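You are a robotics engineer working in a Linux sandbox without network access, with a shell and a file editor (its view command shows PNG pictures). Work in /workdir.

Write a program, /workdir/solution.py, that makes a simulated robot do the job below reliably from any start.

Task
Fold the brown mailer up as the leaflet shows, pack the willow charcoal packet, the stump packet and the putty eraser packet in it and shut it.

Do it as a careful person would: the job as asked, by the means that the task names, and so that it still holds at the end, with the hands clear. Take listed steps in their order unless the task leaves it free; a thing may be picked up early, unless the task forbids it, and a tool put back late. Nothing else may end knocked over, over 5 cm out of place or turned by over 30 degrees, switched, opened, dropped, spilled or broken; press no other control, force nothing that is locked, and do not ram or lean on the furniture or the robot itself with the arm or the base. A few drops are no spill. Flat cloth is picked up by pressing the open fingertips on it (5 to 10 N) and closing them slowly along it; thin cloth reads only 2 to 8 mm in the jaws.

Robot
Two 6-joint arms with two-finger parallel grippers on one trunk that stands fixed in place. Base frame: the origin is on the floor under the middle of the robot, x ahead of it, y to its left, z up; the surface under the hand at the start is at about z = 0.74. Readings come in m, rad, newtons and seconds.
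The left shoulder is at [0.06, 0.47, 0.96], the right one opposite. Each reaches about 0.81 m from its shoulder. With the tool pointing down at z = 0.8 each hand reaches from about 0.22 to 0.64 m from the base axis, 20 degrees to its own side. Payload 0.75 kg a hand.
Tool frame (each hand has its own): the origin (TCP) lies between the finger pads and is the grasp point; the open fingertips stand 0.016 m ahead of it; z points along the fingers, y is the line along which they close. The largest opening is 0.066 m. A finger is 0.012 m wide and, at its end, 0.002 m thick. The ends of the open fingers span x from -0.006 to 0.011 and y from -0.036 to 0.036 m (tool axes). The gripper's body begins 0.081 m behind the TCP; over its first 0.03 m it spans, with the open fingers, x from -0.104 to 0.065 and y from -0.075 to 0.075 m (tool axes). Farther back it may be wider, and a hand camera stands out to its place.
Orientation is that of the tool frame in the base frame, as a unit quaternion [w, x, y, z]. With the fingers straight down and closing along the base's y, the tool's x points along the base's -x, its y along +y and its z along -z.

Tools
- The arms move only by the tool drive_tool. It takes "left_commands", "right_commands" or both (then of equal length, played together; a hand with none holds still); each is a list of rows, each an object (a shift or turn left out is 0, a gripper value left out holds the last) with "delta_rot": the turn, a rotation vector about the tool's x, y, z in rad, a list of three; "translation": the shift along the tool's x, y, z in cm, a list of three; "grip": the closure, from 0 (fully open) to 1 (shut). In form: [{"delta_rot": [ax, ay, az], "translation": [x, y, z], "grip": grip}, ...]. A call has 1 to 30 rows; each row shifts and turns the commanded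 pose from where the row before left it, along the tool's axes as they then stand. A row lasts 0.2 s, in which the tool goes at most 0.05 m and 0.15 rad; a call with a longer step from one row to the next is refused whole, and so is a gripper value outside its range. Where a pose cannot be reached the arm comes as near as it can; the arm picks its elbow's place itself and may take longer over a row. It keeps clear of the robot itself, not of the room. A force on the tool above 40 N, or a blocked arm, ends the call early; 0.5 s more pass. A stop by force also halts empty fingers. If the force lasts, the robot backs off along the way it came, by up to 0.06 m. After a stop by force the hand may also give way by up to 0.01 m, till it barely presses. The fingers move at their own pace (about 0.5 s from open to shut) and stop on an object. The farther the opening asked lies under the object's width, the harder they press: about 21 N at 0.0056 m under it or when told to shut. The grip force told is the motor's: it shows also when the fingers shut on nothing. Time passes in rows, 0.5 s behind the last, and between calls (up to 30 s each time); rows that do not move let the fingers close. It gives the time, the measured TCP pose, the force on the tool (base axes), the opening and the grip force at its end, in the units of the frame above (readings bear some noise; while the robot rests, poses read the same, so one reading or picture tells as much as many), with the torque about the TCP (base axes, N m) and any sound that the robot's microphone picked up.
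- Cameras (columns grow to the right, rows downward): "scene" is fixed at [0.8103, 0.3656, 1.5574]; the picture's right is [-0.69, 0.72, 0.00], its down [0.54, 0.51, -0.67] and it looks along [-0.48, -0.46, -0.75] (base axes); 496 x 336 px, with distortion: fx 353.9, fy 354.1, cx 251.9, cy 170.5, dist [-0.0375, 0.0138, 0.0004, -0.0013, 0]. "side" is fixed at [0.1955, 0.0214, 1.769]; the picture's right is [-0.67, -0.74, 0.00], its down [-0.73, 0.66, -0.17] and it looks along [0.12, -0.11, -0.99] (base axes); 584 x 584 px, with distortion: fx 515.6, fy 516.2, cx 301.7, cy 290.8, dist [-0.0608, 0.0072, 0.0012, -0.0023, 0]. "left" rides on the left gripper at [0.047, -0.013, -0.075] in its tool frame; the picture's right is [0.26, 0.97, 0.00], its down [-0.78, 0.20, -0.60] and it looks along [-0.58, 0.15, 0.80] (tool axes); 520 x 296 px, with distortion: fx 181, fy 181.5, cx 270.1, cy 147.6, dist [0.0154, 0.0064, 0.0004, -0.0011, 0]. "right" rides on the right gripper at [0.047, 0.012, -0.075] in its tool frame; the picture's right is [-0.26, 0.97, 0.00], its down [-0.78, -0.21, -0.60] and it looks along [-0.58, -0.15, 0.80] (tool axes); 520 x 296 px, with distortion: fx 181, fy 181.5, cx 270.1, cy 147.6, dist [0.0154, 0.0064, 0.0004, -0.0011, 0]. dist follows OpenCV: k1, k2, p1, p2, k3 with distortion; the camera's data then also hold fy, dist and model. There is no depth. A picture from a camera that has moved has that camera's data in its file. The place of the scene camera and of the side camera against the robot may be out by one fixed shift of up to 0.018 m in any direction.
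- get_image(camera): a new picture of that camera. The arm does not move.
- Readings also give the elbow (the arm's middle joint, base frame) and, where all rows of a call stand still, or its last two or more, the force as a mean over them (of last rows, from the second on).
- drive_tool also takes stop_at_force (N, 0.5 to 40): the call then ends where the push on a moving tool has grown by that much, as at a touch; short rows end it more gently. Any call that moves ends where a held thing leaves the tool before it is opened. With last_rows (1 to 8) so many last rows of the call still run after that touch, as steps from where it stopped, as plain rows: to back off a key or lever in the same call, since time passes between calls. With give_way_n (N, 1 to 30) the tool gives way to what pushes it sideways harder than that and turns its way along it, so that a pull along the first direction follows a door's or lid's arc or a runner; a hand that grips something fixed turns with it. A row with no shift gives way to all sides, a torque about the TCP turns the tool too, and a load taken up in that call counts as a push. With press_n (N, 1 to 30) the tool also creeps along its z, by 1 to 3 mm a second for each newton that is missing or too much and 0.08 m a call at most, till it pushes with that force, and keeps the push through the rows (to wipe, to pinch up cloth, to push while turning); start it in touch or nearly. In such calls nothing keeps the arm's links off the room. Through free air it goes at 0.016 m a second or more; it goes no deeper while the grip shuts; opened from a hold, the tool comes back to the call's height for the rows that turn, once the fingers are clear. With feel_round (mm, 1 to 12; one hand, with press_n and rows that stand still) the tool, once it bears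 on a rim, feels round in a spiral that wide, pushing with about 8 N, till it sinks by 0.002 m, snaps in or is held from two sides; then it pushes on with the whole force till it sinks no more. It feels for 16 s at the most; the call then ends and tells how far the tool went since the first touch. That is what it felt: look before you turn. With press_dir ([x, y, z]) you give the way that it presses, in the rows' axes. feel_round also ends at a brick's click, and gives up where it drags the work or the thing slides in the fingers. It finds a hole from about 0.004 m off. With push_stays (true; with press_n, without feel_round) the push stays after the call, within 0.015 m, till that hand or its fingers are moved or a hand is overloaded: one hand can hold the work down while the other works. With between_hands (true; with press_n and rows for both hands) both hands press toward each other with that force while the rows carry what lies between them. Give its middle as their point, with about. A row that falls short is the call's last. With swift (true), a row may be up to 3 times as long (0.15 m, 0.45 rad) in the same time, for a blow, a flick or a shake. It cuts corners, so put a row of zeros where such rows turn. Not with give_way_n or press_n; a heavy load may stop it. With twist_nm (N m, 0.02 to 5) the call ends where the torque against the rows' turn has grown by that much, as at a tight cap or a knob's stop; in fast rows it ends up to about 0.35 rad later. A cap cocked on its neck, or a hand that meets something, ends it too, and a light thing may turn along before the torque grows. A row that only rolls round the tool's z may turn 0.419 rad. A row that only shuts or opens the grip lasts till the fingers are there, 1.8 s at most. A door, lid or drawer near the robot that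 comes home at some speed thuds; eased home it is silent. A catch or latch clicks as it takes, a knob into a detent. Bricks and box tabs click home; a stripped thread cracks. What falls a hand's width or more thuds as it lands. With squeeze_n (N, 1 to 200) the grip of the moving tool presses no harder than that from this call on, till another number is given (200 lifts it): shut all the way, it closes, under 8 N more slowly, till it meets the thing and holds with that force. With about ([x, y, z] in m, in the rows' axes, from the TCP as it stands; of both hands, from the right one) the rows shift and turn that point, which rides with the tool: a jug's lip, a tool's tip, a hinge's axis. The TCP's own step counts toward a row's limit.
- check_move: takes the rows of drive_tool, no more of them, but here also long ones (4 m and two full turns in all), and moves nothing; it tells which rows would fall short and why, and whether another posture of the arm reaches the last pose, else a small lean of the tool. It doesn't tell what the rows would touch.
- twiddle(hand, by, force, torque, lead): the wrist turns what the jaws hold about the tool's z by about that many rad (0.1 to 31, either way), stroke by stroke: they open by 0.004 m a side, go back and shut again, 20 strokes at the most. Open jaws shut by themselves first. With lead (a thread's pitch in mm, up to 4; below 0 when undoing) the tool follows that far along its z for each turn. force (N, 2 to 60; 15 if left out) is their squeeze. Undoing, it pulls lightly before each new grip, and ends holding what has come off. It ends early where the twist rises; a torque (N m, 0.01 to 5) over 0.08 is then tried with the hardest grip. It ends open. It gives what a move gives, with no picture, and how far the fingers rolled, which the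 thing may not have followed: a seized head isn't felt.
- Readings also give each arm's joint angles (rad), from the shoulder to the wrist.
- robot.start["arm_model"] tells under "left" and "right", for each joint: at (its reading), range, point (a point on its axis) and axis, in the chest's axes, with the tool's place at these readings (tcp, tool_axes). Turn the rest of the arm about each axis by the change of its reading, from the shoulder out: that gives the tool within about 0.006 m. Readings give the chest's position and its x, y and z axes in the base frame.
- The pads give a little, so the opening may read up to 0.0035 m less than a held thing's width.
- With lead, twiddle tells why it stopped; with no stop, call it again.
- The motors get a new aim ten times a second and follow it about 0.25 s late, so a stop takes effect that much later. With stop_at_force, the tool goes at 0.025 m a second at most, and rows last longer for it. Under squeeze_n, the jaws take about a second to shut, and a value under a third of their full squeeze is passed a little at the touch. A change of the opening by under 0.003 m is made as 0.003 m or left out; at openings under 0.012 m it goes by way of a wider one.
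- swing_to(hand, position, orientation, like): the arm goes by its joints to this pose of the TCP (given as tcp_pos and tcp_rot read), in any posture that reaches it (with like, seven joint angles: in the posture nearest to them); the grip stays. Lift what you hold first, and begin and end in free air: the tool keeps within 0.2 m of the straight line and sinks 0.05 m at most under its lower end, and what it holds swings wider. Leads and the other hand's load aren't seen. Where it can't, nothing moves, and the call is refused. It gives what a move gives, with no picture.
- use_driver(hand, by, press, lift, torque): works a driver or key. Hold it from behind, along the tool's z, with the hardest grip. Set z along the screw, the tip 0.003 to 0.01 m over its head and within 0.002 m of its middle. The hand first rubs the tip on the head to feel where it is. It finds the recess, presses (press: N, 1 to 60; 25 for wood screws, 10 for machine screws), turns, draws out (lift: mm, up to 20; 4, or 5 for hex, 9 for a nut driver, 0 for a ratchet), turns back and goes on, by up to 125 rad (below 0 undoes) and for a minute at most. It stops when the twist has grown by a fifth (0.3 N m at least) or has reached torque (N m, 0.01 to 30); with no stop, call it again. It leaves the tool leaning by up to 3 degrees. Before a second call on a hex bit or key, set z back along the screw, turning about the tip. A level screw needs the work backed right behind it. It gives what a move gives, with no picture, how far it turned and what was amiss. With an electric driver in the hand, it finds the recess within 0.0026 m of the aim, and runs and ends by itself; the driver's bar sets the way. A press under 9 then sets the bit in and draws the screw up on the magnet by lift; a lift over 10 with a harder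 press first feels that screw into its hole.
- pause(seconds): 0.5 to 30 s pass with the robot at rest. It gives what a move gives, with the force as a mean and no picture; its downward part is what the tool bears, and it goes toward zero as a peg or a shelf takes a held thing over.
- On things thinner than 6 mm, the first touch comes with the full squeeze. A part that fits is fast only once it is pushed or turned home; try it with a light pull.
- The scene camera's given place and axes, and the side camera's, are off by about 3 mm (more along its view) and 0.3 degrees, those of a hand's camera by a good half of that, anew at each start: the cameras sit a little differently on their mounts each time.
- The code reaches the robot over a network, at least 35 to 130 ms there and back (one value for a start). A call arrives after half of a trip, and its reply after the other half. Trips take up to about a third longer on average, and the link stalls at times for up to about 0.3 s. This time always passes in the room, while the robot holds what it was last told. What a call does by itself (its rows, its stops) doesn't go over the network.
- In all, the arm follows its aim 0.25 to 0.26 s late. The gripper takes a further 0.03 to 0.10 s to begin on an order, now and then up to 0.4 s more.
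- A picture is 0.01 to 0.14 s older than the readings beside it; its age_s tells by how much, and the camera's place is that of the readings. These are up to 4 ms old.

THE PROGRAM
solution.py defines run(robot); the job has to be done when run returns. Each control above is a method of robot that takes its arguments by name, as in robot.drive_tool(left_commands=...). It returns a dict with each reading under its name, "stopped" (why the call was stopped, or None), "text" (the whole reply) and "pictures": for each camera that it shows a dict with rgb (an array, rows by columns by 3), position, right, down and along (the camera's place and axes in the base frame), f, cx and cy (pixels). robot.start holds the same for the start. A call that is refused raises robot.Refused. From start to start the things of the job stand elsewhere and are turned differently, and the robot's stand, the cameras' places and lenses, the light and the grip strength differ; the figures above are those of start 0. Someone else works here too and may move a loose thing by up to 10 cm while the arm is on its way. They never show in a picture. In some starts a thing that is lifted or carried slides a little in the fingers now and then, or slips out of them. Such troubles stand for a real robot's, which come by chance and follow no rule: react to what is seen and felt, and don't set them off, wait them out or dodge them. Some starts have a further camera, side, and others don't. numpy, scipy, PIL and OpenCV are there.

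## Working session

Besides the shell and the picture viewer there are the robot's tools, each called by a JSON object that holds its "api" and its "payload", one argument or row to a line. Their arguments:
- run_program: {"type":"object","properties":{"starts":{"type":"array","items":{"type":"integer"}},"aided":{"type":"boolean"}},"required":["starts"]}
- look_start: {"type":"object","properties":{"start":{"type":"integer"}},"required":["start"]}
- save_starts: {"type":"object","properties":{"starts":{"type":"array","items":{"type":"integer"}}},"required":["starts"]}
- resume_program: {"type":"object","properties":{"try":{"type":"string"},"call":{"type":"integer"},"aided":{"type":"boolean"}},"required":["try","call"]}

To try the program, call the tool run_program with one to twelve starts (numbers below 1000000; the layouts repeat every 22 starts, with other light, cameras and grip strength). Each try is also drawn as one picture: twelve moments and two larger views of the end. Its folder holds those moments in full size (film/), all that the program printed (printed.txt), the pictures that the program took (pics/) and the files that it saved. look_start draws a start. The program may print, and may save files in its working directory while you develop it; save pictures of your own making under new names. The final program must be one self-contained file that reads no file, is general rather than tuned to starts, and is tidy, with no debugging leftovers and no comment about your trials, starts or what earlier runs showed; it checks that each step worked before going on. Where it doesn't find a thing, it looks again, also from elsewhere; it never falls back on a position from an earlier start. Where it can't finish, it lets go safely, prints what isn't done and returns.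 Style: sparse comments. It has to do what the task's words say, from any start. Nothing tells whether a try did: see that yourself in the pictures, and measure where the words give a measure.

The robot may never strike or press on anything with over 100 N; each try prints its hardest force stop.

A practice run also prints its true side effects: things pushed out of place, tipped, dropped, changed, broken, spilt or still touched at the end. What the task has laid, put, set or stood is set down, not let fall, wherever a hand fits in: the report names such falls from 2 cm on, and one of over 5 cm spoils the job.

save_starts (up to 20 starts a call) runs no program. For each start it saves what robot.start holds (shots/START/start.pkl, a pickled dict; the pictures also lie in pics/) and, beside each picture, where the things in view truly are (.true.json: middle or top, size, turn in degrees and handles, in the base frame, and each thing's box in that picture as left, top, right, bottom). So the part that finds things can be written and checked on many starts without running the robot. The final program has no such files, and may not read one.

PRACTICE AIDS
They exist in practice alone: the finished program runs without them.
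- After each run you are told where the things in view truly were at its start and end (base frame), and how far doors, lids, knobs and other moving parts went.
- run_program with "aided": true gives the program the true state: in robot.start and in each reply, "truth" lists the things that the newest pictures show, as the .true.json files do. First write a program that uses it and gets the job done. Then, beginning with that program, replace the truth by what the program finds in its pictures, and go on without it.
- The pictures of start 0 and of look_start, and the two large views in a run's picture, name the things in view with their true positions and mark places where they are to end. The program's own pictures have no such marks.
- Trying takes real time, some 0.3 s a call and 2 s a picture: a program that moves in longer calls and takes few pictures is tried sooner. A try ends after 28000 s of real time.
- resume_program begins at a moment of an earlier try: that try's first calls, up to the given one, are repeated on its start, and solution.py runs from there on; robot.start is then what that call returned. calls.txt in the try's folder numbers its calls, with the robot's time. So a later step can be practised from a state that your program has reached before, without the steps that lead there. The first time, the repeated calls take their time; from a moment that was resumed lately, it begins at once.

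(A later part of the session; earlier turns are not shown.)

```bash
cd /workdir && ls . src dev && wc -l src/*.py dev/*.py
```

```text
.:
dev
pics
runs
shots
solution.py
src
start0
v

dev:
__pycache__
blank.py
cal1.pkl
cal1.py
cal2.py
cal3.py
cam.py
dry.py
feas.py
harness.py
kin.py
lib.py
log.sh
mont.py
opt.py
pinch.py
plans.py
search.py
servo1.py
servo2.py
servoD.pkl
truth.py

src:
__pycache__
core.py
model.py
steps.py
  207 src/core.py
   72 src/model.py
  379 src/steps.py
   36 dev/blank.py
   14 dev/cal1.py
   24 dev/cal2.py
   26 dev/cal3.py
   27 dev/cam.py
   90 dev/dry.py
   32 dev/feas.py
   92 dev/harness.py
   29 dev/kin.py
  127 dev/lib.py
   14 dev/mont.py
   31 dev/opt.py
   39 dev/pinch.py
    7 dev/plans.py
   40 dev/search.py
   18 dev/servo1.py
   20 dev/servo2.py
    7 dev/truth.py
 1331 total
```

```bash
cd /workdir && cat src/core.py src/model.py
```

```text
import numpy as np
from scipy.spatial.transform import Rotation

# Lengths are in mm, angles in degrees, except joint angles (rad).
TABLE = 740.0
UP = np.array([0.0, 0.0, 1.0])
OPEN = 66.0
FINGERTIP = np.array([4.0, 0.0, 16.0])
UPPER_ARM, ELBOW_SKEW, FOREARM, HAND = 305.85, 0.19595, 300.0, 199.7
FLANGE = np.array([[0.0, 0, 1], [0, 1, 0], [-1, 0, 0]])


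class Trouble(Exception):
    pass


def turn(vector):
    return Rotation.from_rotvec(vector).as_matrix()


def turn_of(matrix):
    return Rotation.from_matrix(matrix).as_rotvec()


def rx(a):
    c, s = np.cos(a), np.sin(a)
    return np.array([[1, 0, 0], [0, c, -s], [0, s, c]])


def ry(a):
    c, s = np.cos(a), np.sin(a)
    return np.array([[c, 0, s], [0, 1, 0], [-s, 0, c]])


def rz(a):
    c, s = np.cos(a), np.sin(a)
    return np.array([[c, -s, 0], [s, c, 0], [0, 0, 1]])


def cos(degrees):
    return np.cos(np.radians(degrees))


def sin(degrees):
    return np.sin(np.radians(degrees))


def wrap(degrees, period=360):
    return (degrees + period / 2) % period - period / 2


def lean(azimuth, tilt, roll=0, skew=0):
    """Fingers tilted from straight down toward azimuth, and by skew to its left; roll 0 has the camera below."""
    azimuth, tilt, roll, skew = np.radians([azimuth, tilt, roll, skew])
    return rz(azimuth) @ ry(-tilt) @ rx(skew) @ np.diag([-1.0, 1, -1]) @ rz(roll)


class Arm:
    """Kinematics of one arm, with its calibration and a feed-forward for joint friction and sag."""

    def __init__(self, name, reply):
        self.name = name
        self.side = 1 if name == "left" else -1
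        self.shoulder = np.array([60.0, 470.0 * self.side, 960.0])
        self.offsets, self.shift = np.zeros(6), np.zeros(3)
        self.read(reply)
        self.opening = OPEN
        self.heading, self.pressing = np.zeros(6), False
        self.sync()

    def read(self, reply):
        j, s = reply[self.name + "_joint angles"], -self.side
        self.q = np.array([s * j[0], j[1], j[3], s * j[4], j[5], s * j[6]])
        self.rounding = 1000 * np.array(reply[self.name + "_tcp_pos"]) - self.forward(self.q)[0]
        self.width = 1000 * reply[self.name + "_gripper_width"]

    def sync(self):
        self.q_aim, self.bias = self.q.copy(), np.zeros(6)
        self.q_sent = self.q + self.lag(self.q)

    def anchor(self):
        """After a move through free air: takes up what is left between the hand and its aim."""
        self.q_aim, self.bias = self.q.copy(), self.q_sent - self.q - self.lag(self.q)

    def forward(self, q):
        upper = rz(q[0]) @ ry(q[1])
        fore = upper @ ry(q[2] - np.pi / 2)
        wrist = self.shoulder + upper @ ry(ELBOW_SKEW)[:, 2] * UPPER_ARM + fore[:, 0] * FOREARM
        hand = fore @ rx(q[3]) @ ry(q[4]) @ rx(q[5])
        return wrist + hand[:, 0] * HAND, hand @ FLANGE

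    def lag(self, q):
        elbow, wrist = UPPER_ARM * np.sin(q[1] + ELBOW_SKEW) / 1000, FOREARM * np.sin(q[1] + q[2]) / 1000
        rising = np.array([2, 0.5 - 31 * elbow, 11 - 52 * wrist, 4.5, 2.6, 1])
        falling = np.array([-2, -14.5 - 93 * elbow, 3 - 80 * wrist, -4.5, -7.3, -1])
        return (rising + falling + self.heading * (rising - falling)) / 2000

    def pose(self, q):
        """Where the point between the fingertips truly is at the joint readings q."""
        p, R = self.forward(q + self.offsets)
        return p + self.shift + R @ FINGERTIP, R

    def now(self):
        p, R = self.pose(self.q)
        return p + self.rounding, R

    def aim(self):
        return self.pose(self.q_aim)

    def joints(self, p, R):
        w = p - self.shift - R @ FINGERTIP - R[:, 2] * HAND - self.shoulder
        d = np.linalg.norm(w)
        if not 150 < d < 599:
            raise Trouble(f"the {self.name} arm cannot reach {np.round(p)}")
        q0 = np.arctan2(w[1], w[0])
        q1 = np.arctan2(np.hypot(w[0], w[1]), w[2]) - ELBOW_SKEW
        q1 -= np.arccos((UPPER_ARM ** 2 + d * d - FOREARM ** 2) / (2 * UPPER_ARM * d))
        q2 = np.pi + ELBOW_SKEW - np.arccos((UPPER_ARM ** 2 + FOREARM ** 2 - d * d) / (2 * UPPER_ARM * FOREARM))
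        M = (rz(q0) @ ry(q1 + q2 - np.pi / 2)).T @ R @ FLANGE.T
        q = np.array([q0, q1, q2, np.arctan2(M[1, 0], -M[2, 0]), np.arccos(np.clip(M[0, 0], -1, 1)),
                      np.arctan2(M[0, 1], M[0, 2])]) - self.offsets
        if max(abs(q[3]), abs(q[5])) > 3.04 or not 0.12 < q[4] < 2.18 or q[1] > 1.21:
            raise Trouble(f"the {self.name} arm cannot reach {np.round(p)} with its joints at {np.round(q, 2)}")
        return q

    def reaches(self, p, R):
        try:
            self.joints(p, R)
            return True
        except Trouble:
            return False

    def row(self, q, opening):
        self.heading = np.clip(self.heading + (q - self.q_aim) / 0.001, -1, 1)
        if self.pressing:
            self.heading[1] = 1
        p0, R0 = self.forward(self.q_sent)
        self.q_aim, self.q_sent = q, q + self.lag(q) + self.bias
        p, R = self.forward(self.q_sent)
        row = {"translation": (R0.T @ (p - p0) / 10).tolist(), "delta_rot": turn_of(R0.T @ R).tolist()}
        if opening != self.opening:
            self.opening = opening
            row["grip"] = float(np.clip(1 - opening / OPEN, 0, 1))
        return row


class Rig:
    """Moves the arms along paths of (point between the fingertips, orientation)."""

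    def __init__(self, robot):
        self.robot = robot
        self.left, self.right = Arm("left", robot.start), Arm("right", robot.start)

    def call(self, control, **arguments):
        reply = getattr(self.robot, control)(**arguments)
        self.left.read(reply)
        self.right.read(reply)
        return reply

    def play(self, arm, joints, opening=None, **options):
        openings = np.broadcast_to(arm.opening if opening is None else opening, len(joints))
        for i in range(0, len(joints), 30):
            rows = [arm.row(q, w) for q, w in zip(joints[i:i + 30], openings[i:])]
            reply = self.call("drive_tool", **{arm.name + "_commands": rows}, **options)
            (p, R), (p_aim, R_aim) = arm.now(), arm.aim()
            if reply["stopped"] or np.linalg.norm(p - p_aim) > 25 or np.linalg.norm(turn_of(R.T @ R_aim)) > 0.15:
                arm.sync()
                raise Trouble(f"the {arm.name} arm was held up: {reply['stopped']}")

    def move(self, arm, *way, step=25.0, opening=None, **options):
        """Straight lines through the poses of way, at step mm a row; an orientation of None is kept."""
        (p0, R0), joints = arm.aim(), []
        for p, R in way:
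            R = R0 if R is None else R
            spin = turn_of(R0.T @ R)
            n = int(max(1, np.ceil(np.linalg.norm(p - p0) / step - 1e-3), np.ceil(np.linalg.norm(spin) / 0.11)))
            joints += [arm.joints(p0 + (p - p0) * k / n, R0 @ turn(spin * k / n)) for k in range(1, n + 1)]
            p0, R0 = p, R
        if np.abs(np.diff([arm.q_aim] + joints, axis=0)).max() > 0.7:
            raise Trouble(f"the {arm.name} wrist would have to flip")
        self.play(arm, joints, opening, **options)

    def swing(self, arm, *way, opening=None):
        """Through the poses of way by the joints, for free air."""
        q0, joints = arm.q_aim, []
        for p, R in way:
            q = arm.joints(p, R)
            poses = [arm.forward(q0 + (q - q0) * t) for t in np.linspace(0, 1, 21)]
            pace = max(max(np.linalg.norm(b[0] - a[0]) / 36, np.linalg.norm(turn_of(a[1].T @ b[1])) / 0.125)
                       for a, b in zip(poses, poses[1:]))
            n = int(max(np.ceil(20 * pace), np.ceil(np.abs(q - q0).max() / 0.25), 1))
            joints += [q0 + (q - q0) * k / n for k in range(1, n + 1)]
            q0 = q
        self.play(arm, joints, opening)

    def jaws(self, arm, opening, squeeze=200, rows=3):
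        self.play(arm, [arm.q_aim] * rows, opening, squeeze_n=squeeze)

    def settle(self, arm, within=1.0):
        """Takes out what friction has left between the hand and its aim."""
        p_aim = arm.aim()[0]
        for _ in range(3):
            p, R = arm.now()
            if np.linalg.norm(p - p_aim) < within:
                break
            arm.anchor()
            self.play(arm, [arm.joints(p_aim - arm.rounding, R)] * 2)
from core import *

# The blank, flat: u runs from the front wall to the lid, v to the left. Each panel has its
# parent, a point on its crease, the way in which it leaves that crease, and its outline.
CARD = 2.8


def both_halves(half):
    return half + [(u, -v) for u, v in half[::-1]]


PANELS = {
    "base": (None, (0, 0), (1, 0), both_halves([(-51.5, 88.3), (51.5, 88.3)])),
    "front": ("base", (-51.5, 0), (-1, 0), both_halves([(-115, 85), (-51.5, 85)])),
    "back": ("base", (51.5, 0), (1, 0), both_halves([(51.5, 85), (114.5, 85)])),
    "lid": ("back", (114.5, 0), (1, 0), both_halves([(114.5, 77.1), (214.3, 77.1)])),
    "tuck": ("lid", (214.3, 0), (1, 0), both_halves([(214.3, 72.3), (252, 72.3), (262, 69.6), (269, 62.3), (272, 52)])),
}
EAR = [(55, 85), (55, 133), (96, 133), (110.5, 110), (111, 85)]
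for _name, _s in (("left", 1), ("right", -1)):
    for _panel, _parent, _v, _outline in (
            ("front ear", "front", 85, [(-u, v) for u, v in EAR]),
            ("back ear", "back", 85, EAR),
            ("wing", "lid", 77.1, [(118, 77.1), (118, 82), (125, 98), (137, 113), (150, 125), (162, 131.7),
                                   (187.7, 131.7), (207.5, 77.1)]),
            ("outer", "base", 88.3, [(-53, 88.3), (-53, 151.25), (53, 151.25), (53, 88.3)]),
            ("top", _name + " outer", 151.25, [(-51, 151.25), (-51, 158.1), (51, 158.1), (51, 151.25)]),
            ("inner", _name + " top", 158.1, [(-49, 158.1), (-46.5, 220), (46.5, 220), (49, 158.1)])):
        PANELS[f"{_name} {_panel}"] = (_parent, (0, _s * _v), (0, _s), [(u, _s * v) for u, v in _outline])


class Mailer:
    """Where the blank's base lies and how far each crease is folded."""

    def __init__(self, x, y, yaw, angles=None):
        self.x, self.y, self.yaw = x, y, yaw
        self.angles = dict.fromkeys(PANELS, 0.0) if angles is None else dict(angles)

    def folded(self, angles):
        return Mailer(self.x, self.y, self.yaw, {**self.angles, **angles})

    def axes(self):
        return rz(np.radians(self.yaw))

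    def at(self, u, v, z=0.0):
        return np.array([self.x, self.y, TABLE]) + self.axes() @ [u, v, z]

    def local(self, p):
        return (p - self.at(0, 0)) @ self.axes()

    def lean(self, azimuth, tilt, roll=0, skew=0, side=1):
        return self.axes() @ lean(side * azimuth, tilt, side * roll, side * skew)

    def frames(self):
        """For each panel (R, t): its point (u, v) of the flat blank, h over its middle plane, is at R (u, v, h) + t."""
        frames = {"base": (self.axes(), self.at(0, 0, CARD / 2))}
        for name, (parent, pivot, out, _) in PANELS.items():
            if parent:
                R, t = frames[parent]
                fold = ry(-np.radians(self.angles[name]) * out[0]) if out[0] else rx(np.radians(self.angles[name]) * out[1])
                pivot = np.array([*pivot, 0.0])
                frames[name] = (R @ fold, t + R @ (pivot - fold @ pivot))
        return frames

    def on(self, panel, u, v, h=0.0):
        R, t = self.frames()[panel]
        return R @ [u, v, h] + t


def spring_back(fold):
    """The angle at which a crease stays after a fold."""
    return max(0.0, 0.535 * (fold - 10.5))
```

```bash
cd /workdir && cat src/steps.py && cat solution.py
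```

```text
from core import *
from model import *


def toward(R, way):
    """The unit vector along the jaws' line that points most nearly along way."""
    return R[:, 1] * np.sign(R[:, 1] @ way)


# How each hand is held for a step: azimuth, tilt, roll and skew, as for the left side of the blank.
ATTITUDE = {
    "left": {"front ear": (-90, 45, 90), "back ear": (-75, 55, 90), "side": (-90, 42, -90), "roll": (90, 13, -4), "hold front": (40, 180), "hold lid": (65, 180)},
    "right": {"front ear": (-100, 35, 60), "back ear": (-75, 55, 90), "side": (-90, 42, -90), "roll": (90, 18, -8), "hold front": (42, 0), "hold back": (70, 0), "hold lid": (70, 180)},
}
HOLDS = {"front": (-96.5, 50, 40), "back": (95.5, 70, 85), "lid": (172, 50, 100)}


class Job:
    def __init__(self, rig):
        self.rig, self.left, self.right = rig, rig.left, rig.right
        self.box = None

    def expect(self, angles):
        self.box = self.box.folded(angles)

    def park(self, arm):
        self.rig.swing(arm, (np.array([260.0, 600.0 * arm.side, 960.0]), lean(30 * arm.side, 10)))

    def rise(self, arm, height=120, back=0, opening=None):
        p, R = arm.aim()
        p = p - R[:, 2] * back
        self.rig.move(arm, (p, R), (np.r_[p[:2], max(p[2], TABLE + height)], R), opening=opening)

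    def drag(self, goal, depth=12):
        arm, box = self.left, self.box
        R = box.lean(0, 0)
        self.rig.swing(arm, (box.at(0, 0, 90), R), opening=OPEN)
        self.rig.move(arm, (box.at(0, 0, 12), R))
        self.rig.settle(arm)
        self.rig.move(arm, (box.at(0, 0, CARD - depth), R), step=3)
        way = []
        for t in np.linspace(0, 1, 9)[1:]:
            shift = min(1, 1.4 * t)
            m = Mailer(box.x + shift * (goal.x - box.x), box.y + shift * (goal.y - box.y), box.yaw + t * (goal.yaw - box.yaw))
            way.append((m.at(0, 0, CARD - depth), m.lean(0, 0)))
        self.rig.move(arm, *way, step=8)
        self.box = Mailer(goal.x, goal.y, goal.yaw, box.angles)
        self.rig.move(arm, (self.box.at(0, 0, 12), None), step=5)
        self.rise(arm)

    def pinch_ear(self, wall, depth=6, tilt=3.6):
        """Starts the fold of a left ear that lies flat: one fingertip at its edge, the other on top by its crease."""
        arm, rig, box = self.left, self.rig, self.box
        u, inward = 76 if wall == "back" else -76, -box.axes()[:, 1]
        R = box.lean(-90, tilt, -90)
        p = box.at(u, 137.5) + toward(R, inward) * OPEN / 2
        rig.swing(arm, (p + UP * 70, R), opening=OPEN)
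        arm.pressing = True
        rig.move(arm, (p + UP * 25, R), (p + UP * 8, R), step=9)
        arm.anchor()
        rig.move(arm, (p - UP * 0.2, R), step=3)
        self.tips("down")
        rig.jaws(arm, 50, rows=1)
        self.tips("50")
        rig.move(arm, (p - UP * depth, R), step=3)
        rig.jaws(arm, 0, squeeze=7, rows=1)
        self.tips("squeezed")
        width, tip = arm.width, arm.now()[0] + toward(R, inward) * arm.width / 2
        tip[2] = TABLE + CARD - depth

        def turned(a, lift=0):
            R = box.lean(-90, -a, -90)
            return tip + (48 - width) * (UP * sin(a) + inward * (1 - cos(a))) + UP * lift - toward(R, inward) * width / 2, R

        rig.move(arm, *[turned(a) for a in (-2, 0, 2, *range(5, 46, 5))])
        self.tips("45")
        arm.pressing = False
        rig.jaws(arm, 60, rows=1)
        rig.move(arm, turned(38, 16), turned(15, 45), turned(0, 90), step=15)
        self.expect({f"left {wall} ear": 17})

    def raise_wall(self, wall):
        """Takes the wall's left ear by its faces and turns the wall up with it."""
        arm, rig, box = self.left, self.rig, self.box
        ear, (u, skew, top) = f"left {wall} ear", (80, 30, 80) if wall == "back" else (-78, 0, 45)

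        def grasp(a):
            R, t = box.folded({wall: a, ear: 45}).frames()[ear]
            return R @ [u, 85 + 24, 0] + t, R @ lean(-90 - skew, 90, -90)

        p, R = grasp(0)
        aside = box.axes() @ [0, 35, 0]
        rig.swing(arm, (p + aside + UP * 90, R), opening=36)
        rig.move(arm, (p + aside + UP * 2, R))
        rig.settle(arm)
        rig.move(arm, (p + UP, R), step=8)
        rig.jaws(arm, 0, rows=1)
        self.note("ear held")
        rig.move(arm, *[grasp(a) for a in np.linspace(0, top, 13)[1:]], step=15)
        self.note("wall up")
        rig.move(arm, *[grasp(a) for a in np.linspace(top, spring_back(top) + 3, 7)[1:]], step=15)
        rig.jaws(arm, 36, rows=1)
        self.rise(arm, back=70)
        self.expect({wall: spring_back(top)})

    def fold_wall(self, wall, cycles=1, dwell=0):
        """Takes the wall's left ear by its faces and lays the wall right over, so that it springs back to upright."""
        arm, rig, box = self.left, self.rig, self.box
        ear, (g, skew, roll) = f"left {wall} ear", (1, 39, 90) if wall == "back" else (-1, 42, -90)

        def grasp(a, skew=skew):
            R, t = box.folded({wall: a, ear: np.interp(a, [0, 30, 60, 100, 155], [50, 40, 30, 0, -30])}).frames()[ear]
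            return R @ [87 * g, 108, 0] + t - UP * np.interp(a, [30, 90], [0, 1.5]), R @ lean(-90 - g * skew, 90, roll)

        start = box.angles[wall]
        p, R = grasp(start)
        aside = box.axes() @ [0, 38, 0]
        rig.swing(arm, (p + aside + UP * 70, grasp(start, skew - 15)[1]), opening=36)
        rig.move(arm, (p + aside + UP * 2, R))
        rig.settle(arm)
        rig.move(arm, (p + UP, R), step=8)
        rig.jaws(arm, 0, rows=1)
        rig.move(arm, *[grasp(a) for a in np.linspace(start, 90, 14)[1:]], step=15)
        for _ in range(cycles):
            rig.move(arm, *[grasp(a) for a in np.linspace(90, 152, 11)[1:]], step=15)
            for _ in range(dwell):
                rig.call("pause", seconds=30)
            self.note("over")
            rig.move(arm, *[grasp(a) for a in np.linspace(152, 90, 11)[1:]], step=15)
        rig.jaws(arm, 30, rows=1)
        self.note("let go")
        p, R = arm.aim()
        rig.move(arm, (p - R[:, 2] * 40, R), (p - R[:, 2] * 60 + aside * 2, R))
        self.expect({wall: 85})

    def sweep_ear(self, arm, wall, dwell=0):
        rig, box, s = self.rig, self.box, arm.side
        panel, g = f"{arm.name} {wall} ear", 1 if wall == "back" else -1
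        R = box.lean(*ATTITUDE[arm.name][wall + " ear"], side=s)

        def push(a, radius=37):
            return box.folded({panel: a}).on(panel, g * np.interp(a, [50, 95], [80, 66]), s * (85 + radius), -4), R

        p = push(-25)[0]
        away = box.axes() @ [0, s * 70, 45]
        rig.swing(arm, (p + away + box.axes() @ [0, s * 30, 40], R), opening=0)
        rig.move(arm, (p + away, R), (p + away / 4, R))
        arm.anchor()
        rig.move(arm, (p, R), *[push(a) for a in range(-15, 151, 11)], step=8)
        for _ in range(dwell):
            rig.call("pause", seconds=30)
        self.note("ear")
        rig.move(arm, *[push(a) for a in range(140, 49, -15)], step=10)
        p = push(50)[0]
        rig.move(arm, (p + away, R), (p + away + box.axes() @ [0, s * 30, 40], R))
        self.expect({panel: 73})

    def lift(self, holder, height):
        p, R = holder.aim()
        self.rig.move(holder, (p + UP * height, R), step=6)

    def raise_side(self, arm):
        rig, box, s = self.rig, self.box, arm.side
        inward, R = box.axes() @ [0, -s, 0], box.lean(*ATTITUDE[arm.name]["side"], side=s)

        def hook(a, ahead=2.0):
            m = box.folded({arm.name + " outer": a})
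            slope = a + box.angles[arm.name + " top"] + box.angles[arm.name + " inner"]
            tip = m.on(arm.name + " inner", -25, s * 220, -1.4) + R[:, 2] * 22
            if slope > 48:
                tip = m.on(arm.name + " inner", -25, s * 198, -1.4)
            p = tip + inward * ahead + toward(R, inward) * 22
            return p + UP * max(0, TABLE + 7 - tip[2]), R

        holder = self.right if s > 0 else self.left
        self.lift(holder, 26)
        p = hook(0, -34)[0]
        rig.swing(arm, (p + UP * 110, R), opening=44)
        rig.move(arm, (p + UP * 14, R))
        arm.anchor()
        rig.move(arm, (p, R), step=5)
        self.tips("before", cams=("side", arm.name))
        rig.move(arm, hook(0), hook(10), step=6)
        self.lift(holder, -26)
        self.tips("hooked", cams=("side", arm.name))
        rig.move(arm, *[hook(a) for a in np.linspace(12, 96, 22)], step=10)
        self.note("side up")
        rig.move(arm, *[hook(a) for a in range(88, 39, -8)], step=15)
        self.rise(arm, back=50)
        self.expect({arm.name + " outer": 42})

    def roll_side(self, arm):
        """One finger pushes the inner wall over and down, the other comes down outside, and the jaws close."""
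        rig, box, s = self.rig, self.box, arm.side
        inward = box.axes() @ [0, -s, 0]
        roll, skew, u = ATTITUDE[arm.name]["roll"]
        R = box.lean(-90, 0, roll, skew, side=s)

        def inner(p, opening=48):
            return p - toward(R, inward) * opening / 2, R

        def behind(a):
            return box.folded({arm.name + " outer": a}).on(arm.name + " inner", u, s * 200, -10)

        start = box.angles[arm.name + " outer"]
        p = inner(behind(start) - inward * 34)[0]
        rig.swing(arm, (p + UP * 70, R), opening=48)
        rig.move(arm, (p, R))
        arm.anchor()
        rig.move(arm, *[inner(behind(a)) for a in np.linspace(start, 84, 8)], step=10)
        rig.move(arm, *[inner(box.at(u, s * (85 + 39 * cos(a)), 65 + 37 * sin(a))) for a in range(100, 181, 10)], step=6)
        rig.move(arm, inner(box.at(u, s * 46, 20)), inner(box.at(u, s * 46, 9)), step=6)
        self.tab("down", arm.name)
        gaps = np.array([44, 40, 36, 32, 28, 24, 20, 16])
        rig.play(arm, [arm.joints(*inner(box.at(u, s * (92 - w), 9), w)) for w in gaps], gaps, squeeze_n=15)
        p = box.at(u, s * 85.5, 9)
        rig.move(arm, (p, R), step=1, opening=0)
        rig.jaws(arm, 0, squeeze=21)
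        self.tab("shut", arm.name)
        rig.jaws(arm, 0, squeeze=6, rows=1)
        rig.move(arm, *[(p, box.lean(-90, -tilt, roll, skew, side=s)) for tilt in (3, 6, 9, 9)])
        self.tab("tilted", arm.name)
        rig.jaws(arm, 24, rows=1)
        self.tab("open", arm.name)
        self.expect({arm.name + " outer": 90, arm.name + " top": 90, arm.name + " inner": 90,
                     arm.name + " front ear": 90, arm.name + " back ear": 90, "front": 88})
        rig.move(arm, (p - R[:, 2] * 40, R), (box.at(u, s * 85, 82), R))
        rig.jaws(arm, 0, rows=1)
        rig.settle(arm)
        arm.pressing = True
        rig.move(arm, (box.at(u, s * 84, 59), R), step=3)
        self.tab("pressed", arm.name)
        arm.pressing = False
        self.rise(arm, back=70)

    def hold(self, arm, panel):
        """Takes the front wall from above, or the back wall or the lid from the side, by its faces."""
        rig, box = self.rig, self.box
        tilt, roll = ATTITUDE[arm.name]["hold " + panel]
        u, v, depth = HOLDS[panel]
        R, t = box.frames()[panel]
        p, R = R @ [u, v * arm.side, 0] + t, R @ ry(np.sign(u) * np.pi / 2) @ lean(-90 * arm.side, tilt, roll * arm.side)
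        rig.swing(arm, (p - R[:, 2] * (depth + 20) + UP * 50, R), opening=44)
        rig.move(arm, (p - R[:, 2] * depth, R))
        arm.anchor()
        rig.move(arm, (p, R), step=15)
        rig.jaws(arm, 0, rows=4)
        arm.holds = panel

    def let_go(self, arm):
        self.rig.jaws(arm, 36)
        (p, R), depth = arm.aim(), HOLDS[arm.holds][2]
        self.rig.move(arm, (p - R[:, 2] * depth, R), (p - R[:, 2] * (depth + 20) + UP * 50, R))
        arm.holds = None

    def carry(self, arm, x=None, y=None, yaw=None, angle=None):
        """Slides the box over the table, or turns the held panel, with the arm that holds it."""
        box, panel, (p, R) = self.box, arm.holds, arm.aim()
        R0, t0 = box.frames()[panel]
        old = np.array([box.x, box.y, box.yaw, box.angles[panel]])
        new, way = np.array([a if b is None else b for a, b in zip(old, (x, y, yaw, angle))]), []
        for *place, angle in np.linspace(old, new, 9)[1:]:
            self.box = Mailer(*place, {**box.angles, panel: angle})
            R1, t1 = self.box.frames()[panel]
            way.append((R1 @ R0.T @ (p - t0) + t1, R1 @ R0.T @ R))
        self.rig.move(arm, *way, step=10)

    def bend_lid(self):
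        """Bends the lid back, to make room for the hand."""
        arm, rig, box = self.right, self.rig, self.box
        R = box.lean(30, 40)

        def push(a):
            return box.folded({"lid": a}).on("lid", 190, -48, 3), R

        p = push(20)[0]
        rig.swing(arm, (p - R[:, 2] * 70, R), opening=0)
        rig.move(arm, (p, R))
        arm.anchor()
        rig.move(arm, *[push(a) for a in range(10, -86, -5)], step=12)
        self.note("lid back")
        rig.move(arm, *[push(a) for a in range(-75, -14, 10)], (p - R[:, 2] * 70, R), step=15)
        self.expect({"lid": -40})

    def pack(self, centre, yaw, level, tilt=22):
        arm, rig, box = self.right, self.rig, self.box
        goal = box.at(-3, 5, CARD + 16 * level + 7)
        p = centre - UP
        options = [(lean(yaw + end, tilt, roll), box.lean(90, tilt, roll)) for roll in (180, 0) for end in (0, 180)]
        R, R_box = next(o for o in options if arm.reaches(p, o[0]) and arm.reaches(goal, o[1]))
        rig.swing(arm, (p + UP * 110, R), opening=62)
        rig.move(arm, (p + UP * 30, R))
        arm.anchor()
        rig.move(arm, (p, R), step=6)
        rig.jaws(arm, 0, squeeze=8, rows=1)
        width = arm.width
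        rig.move(arm, (p + UP * 20, R), (p + UP * 75, R), step=15)
        over = np.r_[goal[:2], TABLE + 100]
        rig.swing(arm, (box.at(-15, -170, 115), R_box))
        rig.move(arm, (over, R_box), (over - UP * 15, R_box))
        arm.anchor()
        rig.move(arm, (goal + UP * 10, R_box), (goal, R_box), step=6)
        rig.settle(arm, 2)
        self.tips("down", arm, ("right",))
        rig.jaws(arm, width + 7, rows=2)
        rig.move(arm, (over + UP * 20, R_box), step=12)

    def fold_wing(self, arm, keep=False):
        """One finger sweeps the wing round while the other passes behind the lid; with keep, the jaws then hold both."""
        rig, box, s = self.rig, self.box, arm.side
        panel, (tilt, roll) = arm.name + " wing", ATTITUDE[arm.name]["hold lid"]
        F = box.frames()["lid"][0]
        R, forward = F @ ry(np.pi / 2) @ lean(-90 * s, tilt, roll * s), F[:, 2]

        def push(a):
            give = 30 * cos(min(a, 100)) * forward - 9 * s * sin(a) * F[:, 1]
            return box.folded({panel: a}).on(panel, 172, s * 117, -3) + give - forward * 30, R

        p = push(0)[0] - forward * 58
        rig.swing(arm, (p - R[:, 2] * 60 + UP * 50, R), opening=60)
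        rig.move(arm, (p - R[:, 2] * 40, R), (p, R))
        arm.anchor()
        rig.move(arm, *[push(a) for a in range(0, 131, 10)], step=8)
        if keep:
            gaps = np.arange(56, 7, -4)
            heights = np.minimum(gaps - 2, (gaps + 8) * 30 / 68)
            rig.play(arm, [arm.joints(box.on("lid", 172, s * (77 - np.sqrt(36 ** 2 - n ** 2)), n - w / 2), R)
                           for w, n in zip(gaps, heights)], gaps)
            rig.jaws(arm, 0, rows=2)
            arm.holds = "lid"
            self.expect({panel: 172})
        else:
            rig.move(arm, push(143), step=8)
            rig.call("pause", seconds=30)
            self.note("wing")
            p = push(90)[0] + F[:, 1] * s * 40
            rig.move(arm, push(125), push(110), (p, R), (p - R[:, 2] * 40 + UP * 50, R), step=12)
            self.expect({panel: 90})

    def fold_tuck(self):
        """One finger sweeps the tuck over and down, the other comes down behind the lid."""
        arm, rig, box = self.left, self.rig, self.box
        R, back = box.lean(-90, 0), box.axes()[:, 0]

        def push(a):
            F, t = box.folded({"tuck": a}).frames()["tuck"]
            grip, give = box.on("lid", 172, 15), turn(-box.axes()[:, 1] * np.radians(7 + 10 * cos(a)))
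            return grip + give @ (F @ [214.3 + 42, 15, 6] + t - grip) + back * 30, R

        p = box.on("tuck", 214.3 + 42, 15, -30) + back * 30
        rig.swing(arm, (p + UP * 70, R), opening=60)
        rig.move(arm, (p, R))
        arm.anchor()
        rig.move(arm, *[push(a) for a in range(0, 121, 10)], step=8)
        self.expect({"tuck": 120})
        gaps = [56, 52, 48, 44, 40]
        p = arm.aim()[0]
        rig.play(arm, [arm.joints(p - back * (60 - w) / 2, R) for w in gaps], gaps)

    def shut_lid(self):
        """Lowers the lid between the jaws till the tuck is inside the front wall, then presses it home."""
        arm, rig = self.left, self.rig
        arm.holds = "lid"
        self.carry(arm, angle=64)
        self.note("tuck in")
        box, back = self.box, self.box.axes()[:, 0]

        def press(a, w):
            R = box.lean(-90, 0, 0, np.interp(a, [64, 85], [29, 0]))
            return box.folded({"lid": a}).on("lid", 180, 15, -1.4) - toward(R, back) * w / 2, R

        rig.move(arm, press(64, 40), step=8)
        steps = [(64, 48), (65, 56), (67, 66)] + [(a, 66) for a in range(70, 97, 3)]
        arm.pressing = True
        rig.play(arm, [arm.joints(*press(a, w)) for a, w in steps], [w for _, w in steps])
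        self.note("pressed")
        arm.pressing, arm.holds = False, None
        self.rise(arm, 170)
        self.expect({"lid": 90, "tuck": 90})
import sys; sys.path.insert(0,'/workdir/dev')
from harness import *
def run(robot):
    J=begin(robot,resume='062_start6/m'); L,R=J.left,J.right; rig=J.rig
    J.hold(L,'front'); J.carry(L,360,100,-5); J.lift(L,-4); J.look()
    J.bend_lid(); J.look()
    K=J.packets()
    for i,k in enumerate(('willow','stump','putty')):
        J.pack(*K[k],i)
    J.packets(); J.let_go(L); J.look(); J.save('n')
    J.hold(L,'lid'); J.carry(L,angle=0); J.look()
    J.fold_wing(R,True); J.let_go(L); J.look()
    J.fold_wing(L); J.look(); J.save('o')
    J.carry(R,angle=28); J.look()
    J.fold_tuck(); J.look(); J.let_go(R); J.expect({'right wing':100}); J.look(); J.save('p')
    if J.box.angles['tuck']>100: J.shut_lid(); J.look(); rig.call('pause',seconds=20); J.look()
```

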